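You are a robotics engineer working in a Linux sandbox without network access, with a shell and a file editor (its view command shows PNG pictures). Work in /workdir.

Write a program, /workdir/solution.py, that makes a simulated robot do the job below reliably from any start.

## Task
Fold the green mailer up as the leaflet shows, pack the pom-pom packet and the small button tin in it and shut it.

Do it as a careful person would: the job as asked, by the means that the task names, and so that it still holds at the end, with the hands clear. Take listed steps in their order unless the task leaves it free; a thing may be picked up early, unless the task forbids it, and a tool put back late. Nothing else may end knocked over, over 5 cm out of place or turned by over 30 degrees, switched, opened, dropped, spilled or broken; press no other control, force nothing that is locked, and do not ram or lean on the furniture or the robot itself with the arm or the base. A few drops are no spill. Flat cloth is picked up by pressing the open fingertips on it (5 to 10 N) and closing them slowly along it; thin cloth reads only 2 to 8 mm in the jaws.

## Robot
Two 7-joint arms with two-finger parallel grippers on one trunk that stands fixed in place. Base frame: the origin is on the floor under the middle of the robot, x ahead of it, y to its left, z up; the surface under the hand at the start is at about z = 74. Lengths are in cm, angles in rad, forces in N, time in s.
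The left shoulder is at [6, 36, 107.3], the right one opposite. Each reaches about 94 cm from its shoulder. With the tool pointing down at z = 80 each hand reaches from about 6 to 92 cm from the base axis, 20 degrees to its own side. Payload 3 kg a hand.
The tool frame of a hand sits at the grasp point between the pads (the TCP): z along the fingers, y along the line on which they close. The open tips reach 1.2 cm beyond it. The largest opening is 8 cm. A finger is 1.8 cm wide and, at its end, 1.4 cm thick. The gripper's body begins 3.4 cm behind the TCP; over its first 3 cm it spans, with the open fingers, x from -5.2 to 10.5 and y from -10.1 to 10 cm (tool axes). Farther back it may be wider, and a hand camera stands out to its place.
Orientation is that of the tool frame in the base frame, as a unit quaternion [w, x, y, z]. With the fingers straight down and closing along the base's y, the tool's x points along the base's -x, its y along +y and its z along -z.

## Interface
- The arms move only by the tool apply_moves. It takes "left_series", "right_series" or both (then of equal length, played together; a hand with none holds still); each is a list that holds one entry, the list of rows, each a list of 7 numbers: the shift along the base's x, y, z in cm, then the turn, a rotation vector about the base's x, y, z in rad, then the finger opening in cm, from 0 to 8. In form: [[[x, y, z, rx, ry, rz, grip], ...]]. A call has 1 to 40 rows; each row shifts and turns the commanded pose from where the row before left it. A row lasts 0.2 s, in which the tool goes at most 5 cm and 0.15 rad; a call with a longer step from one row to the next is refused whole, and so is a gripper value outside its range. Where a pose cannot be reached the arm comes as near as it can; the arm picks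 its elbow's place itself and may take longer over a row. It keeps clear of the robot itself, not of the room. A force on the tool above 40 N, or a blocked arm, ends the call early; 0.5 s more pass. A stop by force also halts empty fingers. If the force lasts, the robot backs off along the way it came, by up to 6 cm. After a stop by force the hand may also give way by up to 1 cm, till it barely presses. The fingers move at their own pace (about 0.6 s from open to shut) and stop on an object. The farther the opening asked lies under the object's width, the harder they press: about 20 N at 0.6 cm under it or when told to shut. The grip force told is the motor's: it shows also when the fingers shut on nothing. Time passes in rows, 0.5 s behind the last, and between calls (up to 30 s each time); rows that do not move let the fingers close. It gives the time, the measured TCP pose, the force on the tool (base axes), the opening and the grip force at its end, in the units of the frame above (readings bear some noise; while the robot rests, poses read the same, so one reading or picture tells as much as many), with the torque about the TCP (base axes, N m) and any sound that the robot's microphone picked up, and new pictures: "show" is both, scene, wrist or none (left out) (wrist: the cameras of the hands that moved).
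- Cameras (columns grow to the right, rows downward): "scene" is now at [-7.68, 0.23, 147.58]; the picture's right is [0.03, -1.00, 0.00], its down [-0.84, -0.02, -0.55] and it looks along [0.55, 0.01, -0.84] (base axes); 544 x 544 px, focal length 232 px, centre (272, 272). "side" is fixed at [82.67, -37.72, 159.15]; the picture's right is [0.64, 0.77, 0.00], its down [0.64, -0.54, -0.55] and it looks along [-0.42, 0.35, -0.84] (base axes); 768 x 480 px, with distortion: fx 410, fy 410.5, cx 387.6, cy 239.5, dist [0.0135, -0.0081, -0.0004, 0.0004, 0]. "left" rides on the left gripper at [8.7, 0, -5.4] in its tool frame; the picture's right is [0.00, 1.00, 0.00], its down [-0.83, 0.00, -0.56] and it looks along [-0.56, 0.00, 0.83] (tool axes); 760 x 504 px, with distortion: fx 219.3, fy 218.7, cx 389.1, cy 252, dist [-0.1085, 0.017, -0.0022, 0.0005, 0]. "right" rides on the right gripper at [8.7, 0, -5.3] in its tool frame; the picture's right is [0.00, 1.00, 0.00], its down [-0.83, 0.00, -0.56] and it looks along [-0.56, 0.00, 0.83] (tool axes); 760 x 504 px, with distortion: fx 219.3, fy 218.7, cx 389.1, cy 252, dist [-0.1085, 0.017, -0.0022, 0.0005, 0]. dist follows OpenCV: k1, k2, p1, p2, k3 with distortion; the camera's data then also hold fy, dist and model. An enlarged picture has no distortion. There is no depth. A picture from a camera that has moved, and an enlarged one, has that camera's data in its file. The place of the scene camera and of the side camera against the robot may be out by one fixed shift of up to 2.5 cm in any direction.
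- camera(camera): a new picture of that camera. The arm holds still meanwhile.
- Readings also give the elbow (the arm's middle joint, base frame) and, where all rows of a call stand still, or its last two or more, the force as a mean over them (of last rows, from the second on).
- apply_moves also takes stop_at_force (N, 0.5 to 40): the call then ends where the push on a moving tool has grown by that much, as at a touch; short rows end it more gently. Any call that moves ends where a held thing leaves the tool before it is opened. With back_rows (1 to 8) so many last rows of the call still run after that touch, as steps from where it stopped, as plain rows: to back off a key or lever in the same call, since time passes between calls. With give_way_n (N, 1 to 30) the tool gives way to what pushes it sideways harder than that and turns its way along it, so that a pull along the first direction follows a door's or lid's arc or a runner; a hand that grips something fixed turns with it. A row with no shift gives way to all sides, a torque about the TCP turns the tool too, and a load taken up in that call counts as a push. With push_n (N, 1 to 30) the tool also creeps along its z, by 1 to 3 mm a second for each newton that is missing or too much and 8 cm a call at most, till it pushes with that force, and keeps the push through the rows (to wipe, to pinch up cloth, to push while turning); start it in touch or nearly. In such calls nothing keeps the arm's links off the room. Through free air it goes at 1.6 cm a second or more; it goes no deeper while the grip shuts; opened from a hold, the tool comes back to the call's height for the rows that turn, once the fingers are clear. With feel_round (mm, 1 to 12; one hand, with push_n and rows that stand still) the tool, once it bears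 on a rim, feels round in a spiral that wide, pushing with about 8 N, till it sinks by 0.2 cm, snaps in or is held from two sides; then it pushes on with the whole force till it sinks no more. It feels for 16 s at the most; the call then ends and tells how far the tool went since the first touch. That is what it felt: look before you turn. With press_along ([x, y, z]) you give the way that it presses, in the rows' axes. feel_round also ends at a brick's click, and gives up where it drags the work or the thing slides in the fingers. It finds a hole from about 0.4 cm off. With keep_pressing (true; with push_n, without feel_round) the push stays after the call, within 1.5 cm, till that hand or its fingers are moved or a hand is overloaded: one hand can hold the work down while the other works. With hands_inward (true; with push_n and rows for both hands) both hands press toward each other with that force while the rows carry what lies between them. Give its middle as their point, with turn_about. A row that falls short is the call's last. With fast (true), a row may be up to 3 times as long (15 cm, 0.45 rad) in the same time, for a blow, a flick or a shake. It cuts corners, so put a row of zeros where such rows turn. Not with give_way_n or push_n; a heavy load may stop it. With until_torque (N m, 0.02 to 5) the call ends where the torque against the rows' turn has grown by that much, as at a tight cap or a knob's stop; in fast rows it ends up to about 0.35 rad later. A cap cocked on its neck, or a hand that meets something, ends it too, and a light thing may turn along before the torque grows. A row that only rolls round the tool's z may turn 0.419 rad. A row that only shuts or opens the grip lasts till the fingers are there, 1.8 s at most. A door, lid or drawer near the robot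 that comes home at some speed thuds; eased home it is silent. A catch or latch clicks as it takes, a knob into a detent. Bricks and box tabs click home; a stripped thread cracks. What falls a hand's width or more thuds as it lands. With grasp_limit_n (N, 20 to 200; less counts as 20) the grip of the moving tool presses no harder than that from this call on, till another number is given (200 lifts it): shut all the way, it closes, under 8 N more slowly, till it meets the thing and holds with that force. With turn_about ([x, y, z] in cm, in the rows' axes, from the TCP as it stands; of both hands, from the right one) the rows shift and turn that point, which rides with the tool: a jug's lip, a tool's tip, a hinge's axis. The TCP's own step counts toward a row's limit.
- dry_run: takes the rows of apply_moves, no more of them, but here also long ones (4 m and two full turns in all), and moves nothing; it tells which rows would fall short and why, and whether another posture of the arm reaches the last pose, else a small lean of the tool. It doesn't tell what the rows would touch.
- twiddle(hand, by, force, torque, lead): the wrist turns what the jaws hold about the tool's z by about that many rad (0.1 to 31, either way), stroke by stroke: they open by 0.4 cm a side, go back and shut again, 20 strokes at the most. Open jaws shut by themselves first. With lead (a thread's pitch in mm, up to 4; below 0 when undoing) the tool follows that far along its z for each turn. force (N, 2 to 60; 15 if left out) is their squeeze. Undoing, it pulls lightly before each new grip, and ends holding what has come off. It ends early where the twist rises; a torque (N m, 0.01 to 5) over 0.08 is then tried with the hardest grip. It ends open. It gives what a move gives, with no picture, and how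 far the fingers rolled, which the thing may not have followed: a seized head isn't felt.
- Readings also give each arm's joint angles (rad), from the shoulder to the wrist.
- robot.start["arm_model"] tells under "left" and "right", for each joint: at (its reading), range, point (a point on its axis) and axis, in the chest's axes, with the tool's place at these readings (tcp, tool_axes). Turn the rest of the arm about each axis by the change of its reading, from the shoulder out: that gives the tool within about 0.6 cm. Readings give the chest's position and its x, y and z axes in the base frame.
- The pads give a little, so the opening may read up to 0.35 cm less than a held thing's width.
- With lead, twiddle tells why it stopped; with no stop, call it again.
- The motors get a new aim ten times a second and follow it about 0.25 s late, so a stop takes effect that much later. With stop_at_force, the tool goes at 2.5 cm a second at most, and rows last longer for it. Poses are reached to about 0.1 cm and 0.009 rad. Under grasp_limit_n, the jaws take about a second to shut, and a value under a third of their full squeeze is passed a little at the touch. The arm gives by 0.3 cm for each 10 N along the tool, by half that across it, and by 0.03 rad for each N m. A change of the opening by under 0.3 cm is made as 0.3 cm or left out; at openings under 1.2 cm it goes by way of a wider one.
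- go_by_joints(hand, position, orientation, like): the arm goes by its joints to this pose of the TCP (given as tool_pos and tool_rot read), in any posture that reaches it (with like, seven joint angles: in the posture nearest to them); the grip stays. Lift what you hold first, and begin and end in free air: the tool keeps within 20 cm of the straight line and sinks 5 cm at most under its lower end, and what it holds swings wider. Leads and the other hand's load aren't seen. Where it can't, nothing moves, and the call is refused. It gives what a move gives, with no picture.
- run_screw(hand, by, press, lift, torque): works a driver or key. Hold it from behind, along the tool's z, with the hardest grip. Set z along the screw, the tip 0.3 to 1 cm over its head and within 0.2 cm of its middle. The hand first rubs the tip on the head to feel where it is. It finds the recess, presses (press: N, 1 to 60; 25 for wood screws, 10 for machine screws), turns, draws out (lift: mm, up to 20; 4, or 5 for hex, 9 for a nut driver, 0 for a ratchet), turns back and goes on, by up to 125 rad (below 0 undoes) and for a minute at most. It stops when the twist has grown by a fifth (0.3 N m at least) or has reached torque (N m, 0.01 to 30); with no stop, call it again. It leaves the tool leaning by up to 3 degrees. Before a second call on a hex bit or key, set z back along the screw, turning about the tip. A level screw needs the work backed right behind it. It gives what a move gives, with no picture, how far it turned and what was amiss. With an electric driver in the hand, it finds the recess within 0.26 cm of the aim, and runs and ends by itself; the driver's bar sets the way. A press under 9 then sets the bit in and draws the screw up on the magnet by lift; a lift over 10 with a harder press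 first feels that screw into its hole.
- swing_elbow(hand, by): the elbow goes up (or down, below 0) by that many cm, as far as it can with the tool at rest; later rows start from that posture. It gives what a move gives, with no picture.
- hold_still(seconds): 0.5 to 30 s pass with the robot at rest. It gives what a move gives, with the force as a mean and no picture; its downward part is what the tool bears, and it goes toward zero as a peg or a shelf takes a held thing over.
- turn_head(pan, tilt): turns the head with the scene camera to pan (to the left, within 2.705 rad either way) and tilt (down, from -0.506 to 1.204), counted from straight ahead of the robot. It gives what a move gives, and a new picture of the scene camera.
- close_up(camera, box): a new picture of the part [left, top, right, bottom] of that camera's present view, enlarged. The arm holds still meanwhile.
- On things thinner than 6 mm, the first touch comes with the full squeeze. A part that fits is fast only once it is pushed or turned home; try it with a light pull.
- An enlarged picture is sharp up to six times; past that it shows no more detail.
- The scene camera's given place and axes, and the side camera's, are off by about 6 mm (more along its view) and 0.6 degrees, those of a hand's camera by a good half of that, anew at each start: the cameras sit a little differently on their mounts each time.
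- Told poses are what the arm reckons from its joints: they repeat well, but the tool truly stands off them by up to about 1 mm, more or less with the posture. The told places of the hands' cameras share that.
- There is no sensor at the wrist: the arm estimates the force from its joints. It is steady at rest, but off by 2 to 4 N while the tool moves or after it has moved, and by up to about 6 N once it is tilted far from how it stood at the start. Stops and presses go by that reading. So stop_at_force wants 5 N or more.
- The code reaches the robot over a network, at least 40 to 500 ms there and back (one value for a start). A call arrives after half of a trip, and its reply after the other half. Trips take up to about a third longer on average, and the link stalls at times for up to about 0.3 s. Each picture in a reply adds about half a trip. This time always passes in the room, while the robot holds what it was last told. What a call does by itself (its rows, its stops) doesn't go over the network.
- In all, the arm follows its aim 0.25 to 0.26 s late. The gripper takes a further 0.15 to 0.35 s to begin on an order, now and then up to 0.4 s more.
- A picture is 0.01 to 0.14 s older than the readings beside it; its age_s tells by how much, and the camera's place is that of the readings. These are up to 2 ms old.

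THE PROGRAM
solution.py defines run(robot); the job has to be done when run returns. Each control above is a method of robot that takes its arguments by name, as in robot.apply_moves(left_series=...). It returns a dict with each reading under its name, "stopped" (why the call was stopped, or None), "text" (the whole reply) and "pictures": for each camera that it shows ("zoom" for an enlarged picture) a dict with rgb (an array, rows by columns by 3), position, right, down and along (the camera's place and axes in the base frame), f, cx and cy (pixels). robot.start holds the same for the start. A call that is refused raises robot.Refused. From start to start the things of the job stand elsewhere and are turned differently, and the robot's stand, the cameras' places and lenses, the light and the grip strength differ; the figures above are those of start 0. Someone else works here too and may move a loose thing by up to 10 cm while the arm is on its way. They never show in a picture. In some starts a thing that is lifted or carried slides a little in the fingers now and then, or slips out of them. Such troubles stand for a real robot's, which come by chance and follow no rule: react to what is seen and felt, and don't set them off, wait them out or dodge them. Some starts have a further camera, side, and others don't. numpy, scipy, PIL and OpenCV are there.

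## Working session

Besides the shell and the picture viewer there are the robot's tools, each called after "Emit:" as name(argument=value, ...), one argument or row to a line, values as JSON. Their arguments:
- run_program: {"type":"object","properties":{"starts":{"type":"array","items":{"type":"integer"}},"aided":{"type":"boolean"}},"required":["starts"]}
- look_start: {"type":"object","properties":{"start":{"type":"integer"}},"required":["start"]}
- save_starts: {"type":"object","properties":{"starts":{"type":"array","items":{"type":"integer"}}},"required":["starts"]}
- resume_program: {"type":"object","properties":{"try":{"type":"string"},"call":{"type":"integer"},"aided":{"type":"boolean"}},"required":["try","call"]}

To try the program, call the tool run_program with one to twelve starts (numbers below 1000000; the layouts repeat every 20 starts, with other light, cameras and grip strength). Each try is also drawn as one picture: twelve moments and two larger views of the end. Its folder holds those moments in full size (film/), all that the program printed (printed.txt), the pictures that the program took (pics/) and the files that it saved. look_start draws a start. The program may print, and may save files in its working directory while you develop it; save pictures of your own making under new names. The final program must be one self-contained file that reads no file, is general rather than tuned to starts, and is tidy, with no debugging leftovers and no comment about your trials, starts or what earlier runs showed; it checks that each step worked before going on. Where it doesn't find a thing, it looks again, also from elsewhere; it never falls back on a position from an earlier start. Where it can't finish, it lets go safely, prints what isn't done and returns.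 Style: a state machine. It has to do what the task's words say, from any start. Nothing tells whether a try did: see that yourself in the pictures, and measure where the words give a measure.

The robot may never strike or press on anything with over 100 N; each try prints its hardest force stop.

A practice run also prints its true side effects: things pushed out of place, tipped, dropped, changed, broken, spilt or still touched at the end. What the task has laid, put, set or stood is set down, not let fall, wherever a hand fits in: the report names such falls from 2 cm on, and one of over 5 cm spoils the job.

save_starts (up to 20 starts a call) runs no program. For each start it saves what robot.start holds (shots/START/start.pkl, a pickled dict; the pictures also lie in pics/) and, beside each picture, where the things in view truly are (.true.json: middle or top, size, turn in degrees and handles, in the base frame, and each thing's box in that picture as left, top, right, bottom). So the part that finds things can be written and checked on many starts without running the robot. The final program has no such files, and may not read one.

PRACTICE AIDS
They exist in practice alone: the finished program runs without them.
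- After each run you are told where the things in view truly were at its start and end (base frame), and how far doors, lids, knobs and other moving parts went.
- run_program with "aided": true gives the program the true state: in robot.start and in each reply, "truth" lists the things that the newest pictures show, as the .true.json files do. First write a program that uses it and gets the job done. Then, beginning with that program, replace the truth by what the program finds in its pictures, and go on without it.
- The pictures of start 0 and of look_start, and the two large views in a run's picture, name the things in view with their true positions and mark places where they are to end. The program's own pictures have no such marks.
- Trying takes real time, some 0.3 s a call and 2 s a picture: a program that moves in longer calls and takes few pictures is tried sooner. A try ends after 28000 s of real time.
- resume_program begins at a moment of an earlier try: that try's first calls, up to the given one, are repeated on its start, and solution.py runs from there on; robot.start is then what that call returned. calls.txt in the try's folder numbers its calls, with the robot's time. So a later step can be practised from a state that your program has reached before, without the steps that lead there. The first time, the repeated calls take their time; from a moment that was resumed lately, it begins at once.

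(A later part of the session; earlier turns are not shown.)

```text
truly, at the start (base frame, cm): green mailer middle [52.5, 4.2, 74.1], turned -27.0 degrees; pom-pom packet middle [54.8, 38.3, 74.9], turned -125.0 degrees; green mailer inside top [52.7, 4.5, 74.3], turned -27.0 degrees; small button tin middle [45.6, -21.5, 74.9], turned 88.0 degrees; green mailer left lid wing middle [51.0, 24.5, 74.1], turned to 0.0 degrees (shut 90.0, open 0.0); green mailer lid middle [60.4, 19.7, 74.1], turned to -0.0 degrees (shut 90.0, open 0.0); green mailer tuck flap middle [64.1, 27.1, 74.1], turned to -0.0 degrees (shut 90.0, open 0.0); green mailer left back ear middle [46.2, 17.1, 74.1], turned to 0.0 degrees (shut 90.0, open 0.0); green mailer back wall middle [56.5, 12.0, 74.1], turned to -0.0 degrees (shut 90.0, open 0.0); green mailer right front ear middle [58.9, -8.7, 74.1], turned to -0.0 degrees (shut 90.0, open 0.0); green mailer right lid wing middle [69.8, 15.0, 74.1], turned to 0.0 degrees (shut 90.0, open 0.0); green mailer left outer wall middle [41.4, 9.8, 74.1], turned to -0.0 degrees (shut 90.0, open 0.0); green mailer left wall top middle [38.3, 11.4, 74.1], turned to -0.0 degrees (shut 90.0, open 0.0); green mailer right inner wall middle [69.8, -4.6, 74.1], turned to 0.0 degrees (shut 90.0, open 0.0); green mailer right wall top middle [66.8, -3.0, 74.1], turned to 0.0 degrees (shut 90.0, open 0.0); green mailer right back ear middle [66.7, 6.7, 74.1], turned to 0.0 degrees (shut 90.0, open 0.0)
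truly, at the end (base frame, cm): green mailer middle [52.7, 0.1, 74.1], turned -91.0 degrees; pom-pom packet middle [53.2, 3.1, 75.2], turned 177.0 degrees; green mailer inside top [53.1, 0.1, 74.3], turned -91.0 degrees; small button tin middle [52.6, -2.8, 75.2], turned 88.0 degrees; green mailer left wall top middle [52.8, 9.1, 80.5], turned to 88.5 degrees (shut 90.0, open 0.0); green mailer right wall top middle [52.6, -8.9, 80.4], turned to 91.1 degrees (shut 90.0, open 0.0); green mailer left front ear middle [49.6, 9.2, 77.2], turned to 89.5 degrees (shut 90.0, open 0.0); green mailer left outer wall middle [52.8, 9.5, 77.3], turned to 89.6 degrees (shut 90.0, open 0.0); green mailer right front ear middle [49.4, -8.9, 77.2], turned to 89.5 degrees (shut 90.0, open 0.0); green mailer right outer wall middle [52.6, -9.2, 77.3], turned to 89.6 degrees (shut 90.0, open 0.0); green mailer left lid wing middle [52.9, 8.2, 77.9], turned to 92.2 degrees (shut 90.0, open 0.0); green mailer left inner wall middle [52.8, 8.8, 77.4], turned to 90.9 degrees (shut 90.0, open 0.0); green mailer right lid wing middle [52.7, -8.0, 77.9], turned to 92.1 degrees (shut 90.0, open 0.0); green mailer right inner wall middle [52.6, -8.5, 77.3], turned to 88.3 degrees (shut 90.0, open 0.0); green mailer left back ear middle [55.9, 9.1, 77.1], turned to 89.5 degrees (shut 90.0, open 0.0); green mailer right back ear middle [55.7, -8.9, 77.1], turned to 89.5 degrees (shut 90.0, open 0.0)
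truly, parts that move: green mailer left lid wing turns from 90 (shut) to 0 (open) degrees: 0 at the start, -2.5 to 157.9 on the way, 92.2 at the end; green mailer lid turns from 90 (shut) to 0 (open) degrees: -0 at the start, -39.5 to 91.5 on the way, 91.5 at the end; green mailer tuck flap turns from 90 (shut) to 0 (open) degrees: -0 at the start, -0 to 114.9 on the way, 88.1 at the end; green mailer left back ear turns from 90 (shut) to 0 (open) degrees: 0 at the start, -44.9 to 154.7 on the way, 89.5 at the end; green mailer back wall turns from 90 (shut) to 0 (open) degrees: -0 at the start, -0 to 152.6 on the way, 90.9 at the end; green mailer right front ear turns from 90 (shut) to 0 (open) degrees: -0 at the start, -37.9 to 138.6 on the way, 89.5 at the end; green mailer right lid wing turns from 90 (shut) to 0 (open) degrees: 0 at the start, -0.4 to 157.9 on the way, 92.1 at the end; green mailer left outer wall turns from 90 (shut) to 0 (open) degrees: -0 at the start, -1.1 to 90.4 on the way, 89.6 at the end
The mailer is folded, packed and shut.

start 149: the program ran to its end; ended at 1173 s after 537 calls; force stops 0; side effects: none; picture: runs/096_start149/film.png
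truly, at the start (base frame, cm): green mailer middle [48.4, -9.8, 74.1], turned -79.0 degrees; pom-pom packet middle [52.4, 18.7, 74.9], turned -60.0 degrees; green mailer inside top [48.8, -9.8, 74.3], turned -79.0 degrees; small button tin middle [42.3, -33.6, 74.9], turned -32.0 degrees; green mailer left wall top middle [45.4, 5.9, 74.1], turned to 0.0 degrees (shut 90.0, open 0.0); green mailer left inner wall middle [44.8, 9.2, 74.1], turned to 0.0 degrees (shut 90.0, open 0.0); green mailer left outer wall middle [46.1, 2.4, 74.1], turned to -0.0 degrees (shut 90.0, open 0.0); green mailer left back ear middle [54.8, 3.1, 74.1], turned to 0.0 degrees (shut 90.0, open 0.0); green mailer left front ear middle [37.7, -0.2, 74.1], turned to -0.0 degrees (shut 90.0, open 0.0); green mailer left lid wing middle [63.6, 3.8, 74.1], turned to 0.0 degrees (shut 90.0, open 0.0); green mailer right front ear middle [42.1, -22.8, 74.1], turned to -0.0 degrees (shut 90.0, open 0.0); green mailer right inner wall middle [52.1, -28.9, 74.1], turned to 0.0 degrees (shut 90.0, open 0.0); green mailer right wall top middle [51.4, -25.5, 74.1], turned to 0.0 degrees (shut 90.0, open 0.0); green mailer back wall middle [57.1, -8.2, 74.1], turned to -0.0 degrees (shut 90.0, open 0.0); green mailer right outer wall middle [50.8, -22.1, 74.1], turned to -0.0 degrees (shut 90.0, open 0.0); green mailer front wall middle [39.8, -11.5, 74.1], turned to 0.0 degrees (shut 90.0, open 0.0)
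truly, at the end (base frame, cm): green mailer middle [52.6, 0.5, 74.1], turned -89.0 degrees; pom-pom packet middle [53.1, 3.2, 75.2], turned 0.0 degrees; green mailer inside top [53.0, 0.5, 74.3], turned -89.0 degrees; small button tin middle [52.5, -2.4, 75.2], turned -31.0 degrees; green mailer left wall top middle [52.5, 9.5, 80.5], turned to 88.1 degrees (shut 90.0, open 0.0); green mailer right wall top middle [52.8, -8.6, 80.4], turned to 91.8 degrees (shut 90.0, open 0.0); green mailer left outer wall middle [52.5, 9.8, 77.3], turned to 89.6 degrees (shut 90.0, open 0.0); green mailer left front ear middle [49.3, 9.4, 77.2], turned to 89.5 degrees (shut 90.0, open 0.0); end board middle [55.5, 45.3, 79.1], turned -90.0 degrees; green mailer left lid wing middle [52.6, 8.6, 77.9], turned to 92.6 degrees (shut 90.0, open 0.0); green mailer left inner wall middle [52.5, 9.1, 77.4], turned to 91.3 degrees (shut 90.0, open 0.0); green mailer right front ear middle [49.6, -8.6, 77.2], turned to 89.5 degrees (shut 90.0, open 0.0); green mailer right outer wall middle [52.8, -8.9, 77.3], turned to 89.6 degrees (shut 90.0, open 0.0); green mailer left back ear middle [55.6, 9.5, 77.1], turned to 89.5 degrees (shut 90.0, open 0.0); green mailer right inner wall middle [52.8, -8.2, 77.3], turned to 87.5 degrees (shut 90.0, open 0.0); green mailer right lid wing middle [52.9, -7.6, 77.9], turned to 93.5 degrees (shut 90.0, open 0.0)
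truly, parts that move: green mailer left wall top turns from 90 (shut) to 0 (open) degrees: 0 at the start, -0.2 to 99.5 on the way, 88.1 at the end; green mailer left inner wall turns from 90 (shut) to 0 (open) degrees: 0 at the start, 0 to 102.5 on the way, 91.3 at the end; green mailer left outer wall turns from 90 (shut) to 0 (open) degrees: -0 at the start, -1.3 to 90.4 on the way, 89.6 at the end; green mailer left back ear turns from 90 (shut) to 0 (open) degrees: 0 at the start, -43.8 to 156.8 on the way, 89.5 at the end; green mailer left front ear turns from 90 (shut) to 0 (open) degrees: -0 at the start, -38.6 to 138.8 on the way, 89.5 at the end; green mailer left lid wing turns from 90 (shut) to 0 (open) degrees: 0 at the start, -3.1 to 158.2 on the way, 92.6 at the end; green mailer right front ear turns from 90 (shut) to 0 (open) degrees: -0 at the start, -38.6 to 142.1 on the way, 89.5 at the end; green mailer right inner wall turns from 90 (shut) to 0 (open) degrees: 0 at the start, 0 to 107.8 on the way, 87.5 at the end
The mailer is folded, packed and shut.

start 150: the program ran to its end; ended at 1251 s after 592 calls; force stops 0; side effects: none; picture: runs/096_start150/film.png
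truly, at the start (base frame, cm): green mailer middle [47.2, 4.4, 74.1], turned 148.0 degrees; pom-pom packet middle [38.6, 41.7, 74.9], turned -117.0 degrees; green mailer inside top [47.0, 4.1, 74.3], turned 148.0 degrees; small button tin middle [56.1, -21.8, 74.9], turned 111.0 degrees; green mailer left inner wall middle [63.6, -5.9, 74.1], turned to 0.0 degrees (shut 90.0, open 0.0); green mailer left back ear middle [52.3, -9.1, 74.1], turned to 0.0 degrees (shut 90.0, open 0.0); green mailer left wall top middle [60.7, -4.1, 74.1], turned to 0.0 degrees (shut 90.0, open 0.0); green mailer left lid wing middle [46.8, -16.0, 74.1], turned to 0.0 degrees (shut 90.0, open 0.0); green mailer front wall middle [51.8, 11.8, 74.1], turned to 0.0 degrees (shut 90.0, open 0.0); green mailer right front ear middle [42.1, 17.8, 74.1], turned to -0.0 degrees (shut 90.0, open 0.0); green mailer left outer wall middle [57.8, -2.3, 74.1], turned to -0.0 degrees (shut 90.0, open 0.0); end board middle [50.5, 55.3, 79.1], turned -90.0 degrees; green mailer left front ear middle [61.5, 5.6, 74.1], turned to -0.0 degrees (shut 90.0, open 0.0); mailer leaflet middle [83.9, 4.9, 87.3], turned -84.0 degrees; green mailer lid middle [37.9, -10.4, 74.1], turned to -0.0 degrees (shut 90.0, open 0.0); green mailer back wall middle [42.5, -3.1, 74.1], turned to -0.0 degrees (shut 90.0, open 0.0)
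truly, at the end (base frame, cm): green mailer middle [52.9, 0.4, 74.1], turned -86.0 degrees; pom-pom packet middle [52.9, 3.3, 75.2], turned -176.0 degrees; green mailer inside top [53.3, 0.4, 74.3], turned -86.0 degrees; small button tin middle [53.4, -2.7, 75.2], turned 116.0 degrees; green mailer left wall top middle [52.3, 9.4, 80.5], turned to 87.5 degrees (shut 90.0, open 0.0); green mailer right wall top middle [53.5, -8.6, 80.4], turned to 93.2 degrees (shut 90.0, open 0.0); green mailer left outer wall middle [52.3, 9.7, 77.3], turned to 89.6 degrees (shut 90.0, open 0.0); green mailer left front ear middle [49.2, 9.1, 77.2], turned to 89.5 degrees (shut 90.0, open 0.0); green mailer left inner wall middle [52.4, 9.0, 77.4], turned to 91.9 degrees (shut 90.0, open 0.0); green mailer left lid wing middle [52.5, 8.4, 77.9], turned to 93.0 degrees (shut 90.0, open 0.0); green mailer right outer wall middle [53.5, -9.0, 77.3], turned to 89.6 degrees (shut 90.0, open 0.0); green mailer left back ear middle [55.4, 9.5, 77.1], turned to 89.5 degrees (shut 90.0, open 0.0); green mailer right lid wing middle [53.6, -7.7, 77.9], turned to 92.6 degrees (shut 90.0, open 0.0); green mailer right inner wall middle [53.5, -8.3, 77.3], turned to 86.2 degrees (shut 90.0, open 0.0); green mailer right back ear middle [56.6, -8.4, 77.1], turned to 89.5 degrees (shut 90.0, open 0.0); green mailer lid middle [53.0, 0.4, 80.2], turned to 91.5 degrees (shut 90.0, open 0.0)
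truly, parts that move: green mailer left inner wall turns from 90 (shut) to 0 (open) degrees: 0 at the start, 0 to 110.9 on the way, 91.9 at the end; green mailer left back ear turns from 90 (shut) to 0 (open) degrees: 0 at the start, -42.9 to 154.1 on the way, 89.5 at the end; green mailer left wall top turns from 90 (shut) to 0 (open) degrees: 0 at the start, -0.2 to 99.5 on the way, 87.5 at the end; green mailer left lid wing turns from 90 (shut) to 0 (open) degrees: 0 at the start, -3 to 159.2 on the way, 93 at the end; green mailer front wall turns from 90 (shut) to 0 (open) degrees: 0 at the start, 0 to 149 on the way, 89.3 at the end; green mailer right front ear turns from 90 (shut) to 0 (open) degrees: -0 at the start, -36.5 to 138.1 on the way, 89.5 at the end; green mailer left outer wall turns from 90 (shut) to 0 (open) degrees: -0 at the start, -0.8 to 90.4 on the way, 89.6 at the end; green mailer left front ear turns from 90 (shut) to 0 (open) degrees: -0 at the start, -36.5 to 138.1 on the way, 89.5 at the end
The mailer is folded, packed and shut.

start 151: the program ran to its end; ended at 1118 s after 595 calls; force stops 0; side effects: none; picture: runs/096_start151/film.png
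truly, at the start (base frame, cm): green mailer middle [48.3, 3.5, 74.1], turned -98.0 degrees; pom-pom packet middle [54.3, 44.5, 74.9], turned 38.0 degrees; green mailer inside top [48.7, 3.4, 74.3], turned -98.0 degrees; small button tin middle [53.1, -24.8, 74.9], turned -66.0 degrees; green mailer right lid wing middle [64.1, -9.5, 74.1], turned to 0.0 degrees (shut 90.0, open 0.0); green mailer right back ear middle [55.2, -9.2, 74.1], turned to 0.0 degrees (shut 90.0, open 0.0); green mailer left inner wall middle [51.2, 22.7, 74.1], turned to 0.0 degrees (shut 90.0, open 0.0); green mailer lid middle [65.6, 0.9, 74.1], turned to -0.0 degrees (shut 90.0, open 0.0); green mailer left wall top middle [50.7, 19.3, 74.1], turned to 0.0 degrees (shut 90.0, open 0.0); green mailer back wall middle [57.0, 2.2, 74.1], turned to -0.0 degrees (shut 90.0, open 0.0); green mailer right outer wall middle [46.5, -8.9, 74.1], turned to -0.0 degrees (shut 90.0, open 0.0); green mailer right wall top middle [46.0, -12.3, 74.1], turned to 0.0 degrees (shut 90.0, open 0.0); green mailer left front ear middle [41.4, 16.1, 74.1], turned to -0.0 degrees (shut 90.0, open 0.0); green mailer left outer wall middle [50.2, 15.8, 74.1], turned to -0.0 degrees (shut 90.0, open 0.0); green mailer right inner wall middle [45.5, -15.7, 74.1], turned to 0.0 degrees (shut 90.0, open 0.0); green mailer tuck flap middle [73.8, -0.3, 74.1], turned to -0.0 degrees (shut 90.0, open 0.0)
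truly, at the end (base frame, cm): green mailer middle [52.2, 0.5, 74.1], turned -89.0 degrees; pom-pom packet middle [52.1, 3.5, 75.2], turned 1.0 degrees; green mailer inside top [52.6, 0.6, 74.3], turned -89.0 degrees; small button tin middle [51.3, -2.5, 75.2], turned -67.0 degrees; green mailer left wall top middle [52.0, 9.6, 80.5], turned to 88.3 degrees (shut 90.0, open 0.0); green mailer right wall top middle [52.4, -8.5, 80.4], turned to 90.8 degrees (shut 90.0, open 0.0); green mailer left outer wall middle [52.0, 9.9, 77.3], turned to 89.6 degrees (shut 90.0, open 0.0); green mailer left front ear middle [48.8, 9.5, 77.2], turned to 89.5 degrees (shut 90.0, open 0.0); green mailer left lid wing middle [52.2, 8.7, 77.9], turned to 91.9 degrees (shut 90.0, open 0.0); green mailer left inner wall middle [52.0, 9.2, 77.4], turned to 91.0 degrees (shut 90.0, open 0.0); green mailer right front ear middle [49.3, -8.5, 77.2], turned to 89.5 degrees (shut 90.0, open 0.0); green mailer right outer wall middle [52.5, -8.8, 77.3], turned to 89.6 degrees (shut 90.0, open 0.0); green mailer left back ear middle [55.1, 9.6, 77.1], turned to 89.5 degrees (shut 90.0, open 0.0); green mailer right lid wing middle [52.5, -7.6, 77.9], turned to 91.5 degrees (shut 90.0, open 0.0); green mailer right inner wall middle [52.4, -8.1, 77.3], turned to 88.6 degrees (shut 90.0, open 0.0); green mailer right back ear middle [55.5, -8.4, 77.1], turned to 89.5 degrees (shut 90.0, open 0.0)
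truly, parts that move: green mailer right lid wing turns from 90 (shut) to 0 (open) degrees: 0 at the start, 0 to 157.2 on the way, 91.5 at the end; green mailer right back ear turns from 90 (shut) to 0 (open) degrees: 0 at the start, -42.7 to 158.2 on the way, 89.5 at the end; green mailer left inner wall turns from 90 (shut) to 0 (open) degrees: 0 at the start, 0 to 109.6 on the way, 91 at the end; green mailer lid turns from 90 (shut) to 0 (open) degrees: -0 at the start, -39.2 to 91.5 on the way, 91.5 at the end; green mailer left wall top turns from 90 (shut) to 0 (open) degrees: 0 at the start, -0.2 to 99.5 on the way, 88.3 at the end; green mailer back wall turns from 90 (shut) to 0 (open) degrees: -0 at the start, -0 to 152 on the way, 90.9 at the end; green mailer right outer wall turns from 90 (shut) to 0 (open) degrees: -0 at the start, -0 to 90.4 on the way, 89.6 at the end; green mailer right wall top turns from 90 (shut) to 0 (open) degrees: 0 at the start, -0.2 to 98.8 on the way, 90.8 at the end
Trying to lock the right inner wall: the tabs didn't click
The mailer is folded, packed and shut.
```

View /workdir/runs/096_start149/film.png

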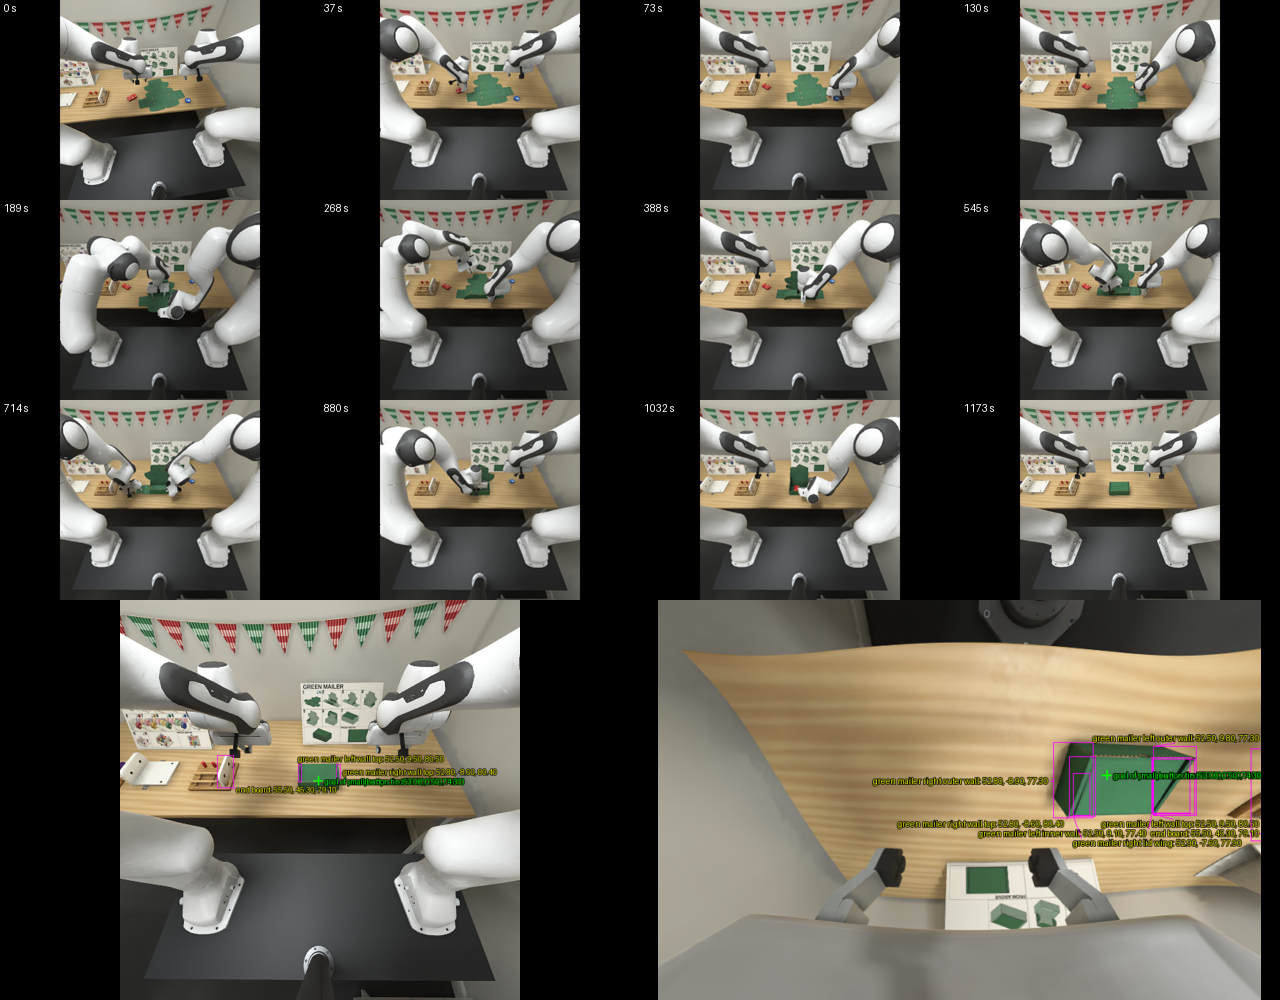

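```bash
cd /workdir; ls runs/096_start149/film
```

```text
00_0s.png
01_37s.png
02_73s.png
03_130s.png
04_189s.png
05_268s.png
06_388s.png
07_545s.png
08_714s.png
09_880s.png
10_1032s.png
11_1173s.png
```

Emit:
run_program(
  starts=[152,153,154,155,156,157,158,159,160,161,162,164],
)

```text
start 152: the program ran to its end; ended at 1140 s after 518 calls; force stops 0; side effects: none; picture: runs/097_start152/film.png
truly, at the start (base frame, cm): green mailer middle [35.2, 4.0, 74.1], turned -106.0 degrees; pom-pom packet middle [42.8, 40.3, 74.9], turned -169.0 degrees; green mailer inside top [35.6, 3.9, 74.3], turned -106.0 degrees; small button tin middle [31.2, -28.9, 74.9], turned -120.0 degrees; green mailer right lid wing middle [49.2, -10.8, 74.1], turned to 0.0 degrees (shut 90.0, open 0.0); green mailer left inner wall middle [40.5, 22.7, 74.1], turned to 0.0 degrees (shut 90.0, open 0.0); green mailer left wall top middle [39.5, 19.4, 74.1], turned to 0.0 degrees (shut 90.0, open 0.0); green mailer tuck flap middle [60.0, -2.9, 74.1], turned to -0.0 degrees (shut 90.0, open 0.0); green mailer left outer wall middle [38.6, 16.1, 74.1], turned to -0.0 degrees (shut 90.0, open 0.0); green mailer left back ear middle [46.7, 12.7, 74.1], turned to 0.0 degrees (shut 90.0, open 0.0); green mailer lid middle [52.0, -0.7, 74.1], turned to -0.0 degrees (shut 90.0, open 0.0); end board middle [45.5, 55.3, 79.1], turned -90.0 degrees; green mailer right back ear middle [40.5, -9.4, 74.1], turned to 0.0 degrees (shut 90.0, open 0.0); green mailer left front ear middle [30.0, 17.4, 74.1], turned to -0.0 degrees (shut 90.0, open 0.0); green mailer left lid wing middle [54.9, 9.4, 74.1], turned to 0.0 degrees (shut 90.0, open 0.0); green mailer back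 wall middle [43.7, 1.6, 74.1], turned to -0.0 degrees (shut 90.0, open 0.0)
truly, at the end (base frame, cm): green mailer middle [52.1, -0.5, 74.1], turned -90.0 degrees; pom-pom packet middle [52.2, 2.3, 75.2], turned 178.0 degrees; green mailer inside top [52.5, -0.5, 74.3], turned -90.0 degrees; small button tin middle [52.3, -3.4, 75.2], turned -120.0 degrees; green mailer right wall top middle [52.0, -9.5, 80.5], turned to 86.7 degrees (shut 90.0, open 0.0); green mailer left wall top middle [52.1, 8.6, 80.5], turned to 89.5 degrees (shut 90.0, open 0.0); green mailer right outer wall middle [52.0, -9.8, 77.3], turned to 89.6 degrees (shut 90.0, open 0.0); green mailer right front ear middle [48.8, -9.5, 77.2], turned to 89.5 degrees (shut 90.0, open 0.0); green mailer right inner wall middle [52.0, -9.1, 77.4], turned to 92.6 degrees (shut 90.0, open 0.0); green mailer right lid wing middle [52.1, -8.6, 77.9], turned to 92.6 degrees (shut 90.0, open 0.0); green mailer left outer wall middle [52.1, 8.9, 77.3], turned to 89.6 degrees (shut 90.0, open 0.0); green mailer left front ear middle [49.0, 8.6, 77.2], turned to 89.5 degrees (shut 90.0, open 0.0); green mailer right back ear middle [55.1, -9.5, 77.1], turned to 89.5 degrees (shut 90.0, open 0.0); green mailer left inner wall middle [52.1, 8.2, 77.4], turned to 89.9 degrees (shut 90.0, open 0.0); green mailer left lid wing middle [52.3, 7.6, 77.9], turned to 93.8 degrees (shut 90.0, open 0.0); green mailer left back ear middle [55.2, 8.5, 77.1], turned to 89.5 degrees (shut 90.0, open 0.0)
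truly, parts that move: green mailer right lid wing turns from 90 (shut) to 0 (open) degrees: 0 at the start, 0 to 158.3 on the way, 92.6 at the end; green mailer left inner wall turns from 90 (shut) to 0 (open) degrees: 0 at the start, 0 to 101.5 on the way, 89.9 at the end; green mailer left wall top turns from 90 (shut) to 0 (open) degrees: 0 at the start, -0.2 to 99.5 on the way, 89.5 at the end; green mailer tuck flap turns from 90 (shut) to 0 (open) degrees: -0 at the start, -0 to 112.8 on the way, 88.1 at the end; green mailer left outer wall turns from 90 (shut) to 0 (open) degrees: -0 at the start, -0.9 to 90.4 on the way, 89.6 at the end; green mailer left back ear turns from 90 (shut) to 0 (open) degrees: 0 at the start, -43.2 to 157.7 on the way, 89.5 at the end; green mailer lid turns from 90 (shut) to 0 (open) degrees: -0 at the start, -40.3 to 91.5 on the way, 91.5 at the end; green mailer right back ear turns from 90 (shut) to 0 (open) degrees: 0 at the start, -43.2 to 157 on the way, 89.5 at the end
The mailer is folded, packed and shut.

start 153: the program ran to its end; ended at 1025 s after 544 calls; force stops 0; side effects: none; picture: runs/097_start153/film.png
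truly, at the start (base frame, cm): green mailer middle [41.0, 3.8, 74.1], turned -109.0 degrees; pom-pom packet middle [35.8, 29.4, 74.9], turned 108.0 degrees; green mailer inside top [41.4, 3.7, 74.3], turned -109.0 degrees; small button tin middle [37.2, -32.4, 74.9], turned -41.0 degrees; green mailer left inner wall middle [47.4, 22.1, 74.1], turned to 0.0 degrees (shut 90.0, open 0.0); green mailer left wall top middle [46.3, 18.9, 74.1], turned to 0.0 degrees (shut 90.0, open 0.0); green mailer left outer wall middle [45.1, 15.6, 74.1], turned to -0.0 degrees (shut 90.0, open 0.0); green mailer right lid wing middle [54.0, -11.9, 74.1], turned to 0.0 degrees (shut 90.0, open 0.0); green mailer left back ear middle [53.0, 11.8, 74.1], turned to 0.0 degrees (shut 90.0, open 0.0); green mailer left front ear middle [36.6, 17.5, 74.1], turned to -0.0 degrees (shut 90.0, open 0.0); green mailer tuck flap middle [65.3, -4.7, 74.1], turned to -0.0 degrees (shut 90.0, open 0.0); green mailer left lid wing middle [61.0, 8.0, 74.1], turned to 0.0 degrees (shut 90.0, open 0.0); mailer leaflet middle [80.2, 0.4, 87.3], turned -87.0 degrees; green mailer lid middle [57.5, -1.9, 74.1], turned to -0.0 degrees (shut 90.0, open 0.0); green mailer right back ear middle [45.4, -9.9, 74.1], turned to 0.0 degrees (shut 90.0, open 0.0); green mailer back wall middle [49.3, 0.9, 74.1], turned to -0.0 degrees (shut 90.0, open 0.0)
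truly, at the end (base frame, cm): green mailer middle [52.4, 0.2, 74.1], turned -87.0 degrees; pom-pom packet middle [52.5, 3.3, 75.2], turned -177.0 degrees; green mailer inside top [52.8, 0.3, 74.3], turned -87.0 degrees; small button tin middle [53.5, -2.6, 75.2], turned -38.0 degrees; green mailer left wall top middle [51.9, 9.2, 80.5], turned to 88.6 degrees (shut 90.0, open 0.0); green mailer right wall top middle [53.0, -8.8, 80.4], turned to 91.3 degrees (shut 90.0, open 0.0); green mailer left outer wall middle [51.9, 9.6, 77.3], turned to 89.6 degrees (shut 90.0, open 0.0); green mailer left front ear middle [48.7, 9.1, 77.2], turned to 89.5 degrees (shut 90.0, open 0.0); green mailer right front ear middle [49.8, -8.9, 77.2], turned to 89.5 degrees (shut 90.0, open 0.0); green mailer left lid wing middle [52.1, 8.4, 77.9], turned to 92.0 degrees (shut 90.0, open 0.0); green mailer left inner wall middle [51.9, 8.9, 77.4], turned to 90.7 degrees (shut 90.0, open 0.0); green mailer right outer wall middle [53.0, -9.1, 77.3], turned to 89.6 degrees (shut 90.0, open 0.0); green mailer left back ear middle [55.0, 9.4, 77.1], turned to 89.5 degrees (shut 90.0, open 0.0); green mailer right lid wing middle [53.0, -7.9, 77.9], turned to 91.8 degrees (shut 90.0, open 0.0); green mailer right inner wall middle [52.9, -8.4, 77.3], turned to 88.0 degrees (shut 90.0, open 0.0); green mailer right back ear middle [56.0, -8.6, 77.1], turned to 89.5 degrees (shut 90.0, open 0.0)
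truly, parts that move: green mailer left inner wall turns from 90 (shut) to 0 (open) degrees: 0 at the start, 0 to 110.7 on the way, 90.7 at the end; green mailer left wall top turns from 90 (shut) to 0 (open) degrees: 0 at the start, -0.2 to 99.5 on the way, 88.6 at the end; green mailer left outer wall turns from 90 (shut) to 0 (open) degrees: -0 at the start, -1.2 to 90.4 on the way, 89.6 at the end; green mailer right lid wing turns from 90 (shut) to 0 (open) degrees: 0 at the start, -0.1 to 157.6 on the way, 91.8 at the end; green mailer left back ear turns from 90 (shut) to 0 (open) degrees: 0 at the start, -46.2 to 155.1 on the way, 89.5 at the end; green mailer left front ear turns from 90 (shut) to 0 (open) degrees: -0 at the start, -37.1 to 140.7 on the way, 89.5 at the end; green mailer tuck flap turns from 90 (shut) to 0 (open) degrees: -0 at the start, -0 to 114.6 on the way, 88.1 at the end; green mailer left lid wing turns from 90 (shut) to 0 (open) degrees: 0 at the start, -3.2 to 157.8 on the way, 92 at the end
The mailer is folded, packed and shut.

start 154: the program ran to its end; ended at 291 s after 169 calls; force stops 1, the hardest at 40 N; side effects: none; picture: runs/097_start154/film.png
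truly, at the start (base frame, cm): green mailer middle [41.5, 1.4, 74.1], turned -90.0 degrees; pom-pom packet middle [45.9, 38.7, 74.9], turned 144.0 degrees; green mailer inside top [41.9, 1.4, 74.3], turned -90.0 degrees; small button tin middle [38.8, -35.1, 74.9], turned -34.0 degrees; green mailer left back ear middle [50.3, 12.9, 74.1], turned to 0.0 degrees (shut 90.0, open 0.0); green mailer left lid wing middle [59.1, 11.8, 74.1], turned to 0.0 degrees (shut 90.0, open 0.0); green mailer left inner wall middle [41.6, 20.8, 74.1], turned to 0.0 degrees (shut 90.0, open 0.0); green mailer left wall top middle [41.6, 17.4, 74.1], turned to 0.0 degrees (shut 90.0, open 0.0); green mailer left outer wall middle [41.6, 13.9, 74.1], turned to -0.0 degrees (shut 90.0, open 0.0); green mailer back wall middle [50.4, 1.4, 74.1], turned to -0.0 degrees (shut 90.0, open 0.0); green mailer lid middle [59.0, 1.3, 74.1], turned to -0.0 degrees (shut 90.0, open 0.0); green mailer left front ear middle [32.9, 13.0, 74.1], turned to -0.0 degrees (shut 90.0, open 0.0); green mailer right inner wall middle [41.4, -18.0, 74.1], turned to 0.0 degrees (shut 90.0, open 0.0); green mailer right back ear middle [50.1, -10.1, 74.1], turned to 0.0 degrees (shut 90.0, open 0.0); green mailer right wall top middle [41.4, -14.6, 74.1], turned to 0.0 degrees (shut 90.0, open 0.0); green mailer tuck flap middle [67.3, 1.3, 74.1], turned to -0.0 degrees (shut 90.0, open 0.0)
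truly, at the end (base frame, cm): green mailer middle [41.1, 0.0, 75.9], turned -91.0 degrees; pom-pom packet middle [57.0, 33.4, 74.9], turned -125.0 degrees; green mailer inside top [41.6, 0.0, 76.0], turned -91.0 degrees; small button tin middle [57.4, -33.6, 74.9], turned -34.0 degrees; green mailer left inner wall middle [41.6, 19.4, 76.0], turned to 0.0 degrees (shut 90.0, open 0.0); green mailer right inner wall middle [40.7, -19.4, 76.0], turned to 0.0 degrees (shut 90.0, open 0.0); green mailer left wall top middle [41.5, 16.0, 76.0], turned to -0.0 degrees (shut 90.0, open 0.0); green mailer right wall top middle [40.8, -16.0, 76.0], turned to -0.0 degrees (shut 90.0, open 0.0); green mailer left front ear middle [35.8, 11.5, 80.8], turned to -19.6 degrees (shut 90.0, open 0.0); green mailer right front ear middle [35.3, -11.2, 80.8], turned to -19.6 degrees (shut 90.0, open 0.0); green mailer left outer wall middle [41.4, 12.5, 76.0], turned to 0.5 degrees (shut 90.0, open 0.0); green mailer right outer wall middle [40.8, -12.5, 76.0], turned to 0.4 degrees (shut 90.0, open 0.0); green mailer right back ear middle [49.2, -11.7, 74.2], turned to 0.1 degrees (shut 90.0, open 0.0); green mailer left back ear middle [49.8, 11.3, 74.2], turned to 1.3 degrees (shut 90.0, open 0.0); green mailer right lid wing middle [58.1, -10.9, 74.2], turned to 0.0 degrees (shut 90.0, open 0.0); green mailer left lid wing middle [58.6, 10.1, 74.2], turned to 1.3 degrees (shut 90.0, open 0.0)
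truly, parts that move: green mailer left back ear turns from 90 (shut) to 0 (open) degrees: 0 at the start, 0 to 2.8 on the way, 1.3 at the end; green mailer left lid wing turns from 90 (shut) to 0 (open) degrees: 0 at the start, 0 to 2.7 on the way, 1.3 at the end; green mailer left inner wall turns from 90 (shut) to 0 (open) degrees: 0 at the start, 0 to 0 on the way, 0 at the end; green mailer left wall top turns from 90 (shut) to 0 (open) degrees: 0 at the start, 0 to 0 on the way, -0 at the end; green mailer left outer wall turns from 90 (shut) to 0 (open) degrees: -0 at the start, -0 to 3.2 on the way, 0.5 at the end; green mailer back wall turns from 90 (shut) to 0 (open) degrees: -0 at the start, -0 to 44.5 on the way, 18.1 at the end; green mailer lid turns from 90 (shut) to 0 (open) degrees: -0 at the start, -0 to 2.8 on the way, -0 at the end; green mailer left front ear turns from 90 (shut) to 0 (open) degrees: -0 at the start, -40.7 to -0 on the way, -19.6 at the end
Trying to loosen the back wall: stopped in row 14 (right hand): the force on the tool passed its limit at 40 N (the readings are from after the stop); the commanded pose is now the measured one
Trying to loosen the back wall: the mailer isn't seen as it should look
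Trying to loosen the back wall: the mailer isn't seen as it should look
Trying to loosen the back wall: the mailer isn't seen as it should look
Not done: loosen the back wall; raise the back wall; bring the mailer within easy reach; turn in the right back ear; turn in the right front ear; turn in the left back ear; turn in the left front ear; raise the right outer wall; lock the right inner wall; raise the left outer wall; lock the left inner wall; level the right wall's top; level the left wall's top; pack the pom-pom packet; pack the button tin; fold the right wing; fold the left wing; fold the tuck flap; shut the lid

start 155: the program ran to its end; ended at 1131 s after 520 calls; force stops 0; side effects: none; picture: runs/097_start155/film.png
truly, at the start (base frame, cm): green mailer middle [48.0, -5.0, 74.1], turned -71.0 degrees; pom-pom packet middle [48.7, 37.9, 74.9], turned 66.0 degrees; green mailer inside top [48.4, -4.8, 74.3], turned -71.0 degrees; small button tin middle [53.1, -38.1, 74.9], turned -72.0 degrees; green mailer left lid wing middle [61.1, 10.7, 74.1], turned to 0.0 degrees (shut 90.0, open 0.0); green mailer left back ear middle [52.4, 8.8, 74.1], turned to 0.0 degrees (shut 90.0, open 0.0); green mailer lid middle [64.5, 0.8, 74.1], turned to -0.0 degrees (shut 90.0, open 0.0); green mailer tuck flap middle [72.3, 3.5, 74.1], turned to -0.0 degrees (shut 90.0, open 0.0); green mailer back wall middle [56.4, -2.1, 74.1], turned to -0.0 degrees (shut 90.0, open 0.0); green mailer left wall top middle [42.8, 10.1, 74.1], turned to 0.0 degrees (shut 90.0, open 0.0); green mailer left outer wall middle [43.9, 6.9, 74.1], turned to -0.0 degrees (shut 90.0, open 0.0); green mailer left inner wall middle [41.7, 13.4, 74.1],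 turned to 0.0 degrees (shut 90.0, open 0.0); green mailer right inner wall middle [54.4, -23.3, 74.1], turned to 0.0 degrees (shut 90.0, open 0.0); green mailer right wall top middle [53.3, -20.1, 74.1], turned to 0.0 degrees (shut 90.0, open 0.0); green mailer right outer wall middle [52.1, -16.8, 74.1], turned to -0.0 degrees (shut 90.0, open 0.0); green mailer right front ear middle [43.6, -18.7, 74.1], turned to -0.0 degrees (shut 90.0, open 0.0)
truly, at the end (base frame, cm): green mailer middle [52.1, 0.3, 74.1], turned -89.0 degrees; pom-pom packet middle [52.5, 3.0, 75.2], turned 0.0 degrees; green mailer inside top [52.5, 0.3, 74.3], turned -89.0 degrees; small button tin middle [52.2, -2.7, 75.2], turned -73.0 degrees; green mailer left wall top middle [52.0, 9.3, 80.4], turned to 91.4 degrees (shut 90.0, open 0.0); green mailer right wall top middle [52.3, -8.7, 80.4], turned to 91.1 degrees (shut 90.0, open 0.0); green mailer left outer wall middle [51.9, 9.6, 77.3], turned to 89.6 degrees (shut 90.0, open 0.0); green mailer left front ear middle [48.8, 9.2, 77.2], turned to 89.5 degrees (shut 90.0, open 0.0); green mailer right front ear middle [49.2, -8.8, 77.2], turned to 89.5 degrees (shut 90.0, open 0.0); green mailer right outer wall middle [52.3, -9.1, 77.3], turned to 89.6 degrees (shut 90.0, open 0.0); green mailer left inner wall middle [52.0, 8.9, 77.3], turned to 87.9 degrees (shut 90.0, open 0.0); green mailer left lid wing middle [52.1, 8.3, 77.9], turned to 94.5 degrees (shut 90.0, open 0.0); green mailer right lid wing middle [52.4, -7.8, 77.9], turned to 92.3 degrees (shut 90.0, open 0.0); green mailer right inner wall middle [52.3, -8.4, 77.3], turned to 88.2 degrees (shut 90.0, open 0.0); green mailer left back ear middle [55.1, 9.4,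 77.1], turned to 89.5 degrees (shut 90.0, open 0.0); green mailer right back ear middle [55.4, -8.7, 77.1], turned to 89.5 degrees (shut 90.0, open 0.0)
truly, parts that move: green mailer left lid wing turns from 90 (shut) to 0 (open) degrees: 0 at the start, -2.1 to 161.2 on the way, 94.5 at the end; green mailer left back ear turns from 90 (shut) to 0 (open) degrees: 0 at the start, -38.2 to 156.3 on the way, 89.5 at the end; green mailer lid turns from 90 (shut) to 0 (open) degrees: -0 at the start, -40.1 to 91.5 on the way, 91.5 at the end; green mailer tuck flap turns from 90 (shut) to 0 (open) degrees: -0 at the start, -0 to 113.9 on the way, 88.1 at the end; green mailer back wall turns from 90 (shut) to 0 (open) degrees: -0 at the start, -0 to 150.8 on the way, 90.9 at the end; green mailer left wall top turns from 90 (shut) to 0 (open) degrees: 0 at the start, -0.2 to 99.5 on the way, 91.4 at the end; green mailer left outer wall turns from 90 (shut) to 0 (open) degrees: -0 at the start, -0.6 to 90.4 on the way, 89.6 at the end; green mailer left inner wall turns from 90 (shut) to 0 (open) degrees: 0 at the start, 0 to 109.5 on the way, 87.9 at the end
Trying to pack the button tin: the button tin isn't under the hand
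The mailer is folded, packed and shut.

start 156: the program ran to its end; ended at 1033 s after 545 calls; force stops 0; side effects: none; picture: runs/097_start156/film.png
truly, at the start (base frame, cm): green mailer middle [53.7, -4.0, 74.1], turned -144.0 degrees; pom-pom packet middle [56.2, 21.6, 74.9], turned -4.0 degrees; green mailer inside top [54.0, -4.3, 74.3], turned -144.0 degrees; small button tin middle [46.4, -27.8, 74.9], turned -144.0 degrees; green mailer right lid wing middle [55.7, -24.3, 74.1], turned to 0.0 degrees (shut 90.0, open 0.0); green mailer tuck flap middle [69.0, -24.7, 74.1], turned to -0.0 degrees (shut 90.0, open 0.0); green mailer lid middle [64.1, -18.0, 74.1], turned to -0.0 degrees (shut 90.0, open 0.0); green mailer right back ear middle [49.6, -17.8, 74.1], turned to 0.0 degrees (shut 90.0, open 0.0); green mailer left front ear middle [57.8, 9.8, 74.1], turned to -0.0 degrees (shut 90.0, open 0.0); green mailer front wall middle [48.5, 3.1, 74.1], turned to 0.0 degrees (shut 90.0, open 0.0); green mailer back wall middle [59.0, -11.1, 74.1], turned to -0.0 degrees (shut 90.0, open 0.0); green mailer left outer wall middle [63.8, 3.5, 74.1], turned to -0.0 degrees (shut 90.0, open 0.0); green mailer left wall top middle [66.6, 5.5, 74.1], turned to 0.0 degrees (shut 90.0, open 0.0); green mailer left inner wall middle [69.4, 7.6, 74.1], turned to 0.0 degrees (shut 90.0, open 0.0); green mailer left lid wing middle [72.6, -11.8, 74.1], turned to 0.0 degrees (shut 90.0, open 0.0); green mailer right outer wall middle [43.7, -11.4, 74.1], turned to -0.0 degrees (shut 90.0, open 0.0)
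truly, at the end (base frame, cm): green mailer middle [52.4, 0.2, 74.1], turned -90.0 degrees; pom-pom packet middle [52.3, 3.2, 75.2], turned 0.0 degrees; green mailer inside top [52.8, 0.2, 74.3], turned -90.0 degrees; small button tin middle [52.5, -2.7, 75.2], turned -145.0 degrees; green mailer left wall top middle [52.4, 9.2, 80.4], turned to 90.9 degrees (shut 90.0, open 0.0); green mailer right wall top middle [52.4, -8.8, 80.5], turned to 89.9 degrees (shut 90.0, open 0.0); green mailer left front ear middle [49.2, 9.2, 77.2], turned to 89.5 degrees (shut 90.0, open 0.0); green mailer left outer wall middle [52.4, 9.6, 77.3], turned to 89.6 degrees (shut 90.0, open 0.0); green mailer right front ear middle [49.3, -8.8, 77.2], turned to 89.5 degrees (shut 90.0, open 0.0); green mailer right outer wall middle [52.4, -9.1, 77.3], turned to 89.6 degrees (shut 90.0, open 0.0); green mailer left lid wing middle [52.5, 8.3, 77.9], turned to 92.4 degrees (shut 90.0, open 0.0); green mailer left inner wall middle [52.4, 8.9, 77.3], turned to 88.5 degrees (shut 90.0, open 0.0); green mailer right lid wing middle [52.6, -7.9, 77.9], turned to 92.9 degrees (shut 90.0, open 0.0); green mailer right inner wall middle [52.4, -8.4, 77.4], turned to 89.5 degrees (shut 90.0, open 0.0); green mailer left back ear middle [55.5, 9.2, 77.1], turned to 89.5 degrees (shut 90.0, open 0.0); green mailer right back ear middle [55.5, -8.8, 77.1], turned to 89.5 degrees (shut 90.0, open 0.0)
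truly, parts that move: green mailer right lid wing turns from 90 (shut) to 0 (open) degrees: 0 at the start, 0 to 159.4 on the way, 92.9 at the end; green mailer tuck flap turns from 90 (shut) to 0 (open) degrees: -0 at the start, -0 to 114.3 on the way, 88.1 at the end; green mailer lid turns from 90 (shut) to 0 (open) degrees: -0 at the start, -39.9 to 91.5 on the way, 91.5 at the end; green mailer right back ear turns from 90 (shut) to 0 (open) degrees: 0 at the start, -41.4 to 158.5 on the way, 89.5 at the end; green mailer left front ear turns from 90 (shut) to 0 (open) degrees: -0 at the start, -39.5 to 138.3 on the way, 89.5 at the end; green mailer front wall turns from 90 (shut) to 0 (open) degrees: 0 at the start, 0 to 149.7 on the way, 89.4 at the end; green mailer back wall turns from 90 (shut) to 0 (open) degrees: -0 at the start, -0 to 151.7 on the way, 90.9 at the end; green mailer left outer wall turns from 90 (shut) to 0 (open) degrees: -0 at the start, -0.7 to 90.4 on the way, 89.6 at the end
The mailer is folded, packed and shut.

start 157: the program ran to its end; ended at 1040 s after 550 calls; force stops 0; side effects: none; picture: runs/097_start157/film.png
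truly, at the start (base frame, cm): green mailer middle [45.9, -4.6, 74.1], turned -89.0 degrees; pom-pom packet middle [43.1, 25.4, 74.9], turned 20.0 degrees; green mailer inside top [46.3, -4.6, 74.3], turned -89.0 degrees; small button tin middle [46.8, -37.0, 74.9], turned -46.0 degrees; green mailer right inner wall middle [46.4, -24.0, 74.1], turned to 0.0 degrees (shut 90.0, open 0.0); green mailer right wall top middle [46.3, -20.6, 74.1], turned to 0.0 degrees (shut 90.0, open 0.0); green mailer left lid wing middle [63.1, 6.3, 74.1], turned to 0.0 degrees (shut 90.0, open 0.0); green mailer right back ear middle [54.9, -15.9, 74.1], turned to 0.0 degrees (shut 90.0, open 0.0); green mailer right outer wall middle [46.2, -17.1, 74.1], turned to -0.0 degrees (shut 90.0, open 0.0); mailer leaflet middle [86.0, 0.5, 87.3], turned -91.0 degrees; green mailer left back ear middle [54.3, 7.1, 74.1], turned to 0.0 degrees (shut 90.0, open 0.0); green mailer right lid wing middle [63.6, -14.7, 74.1], turned to 0.0 degrees (shut 90.0, open 0.0); green mailer left inner wall middle [45.4, 14.8, 74.1], turned to 0.0 degrees (shut 90.0, open 0.0); green mailer right front ear middle [37.5, -16.3, 74.1], turned to -0.0 degrees (shut 90.0, open 0.0); green mailer left wall top middle [45.5, 11.4, 74.1], turned to 0.0 degrees (shut 90.0, open 0.0); green mailer left outer wall middle [45.6, 7.9, 74.1], turned to -0.0 degrees (shut 90.0, open 0.0)
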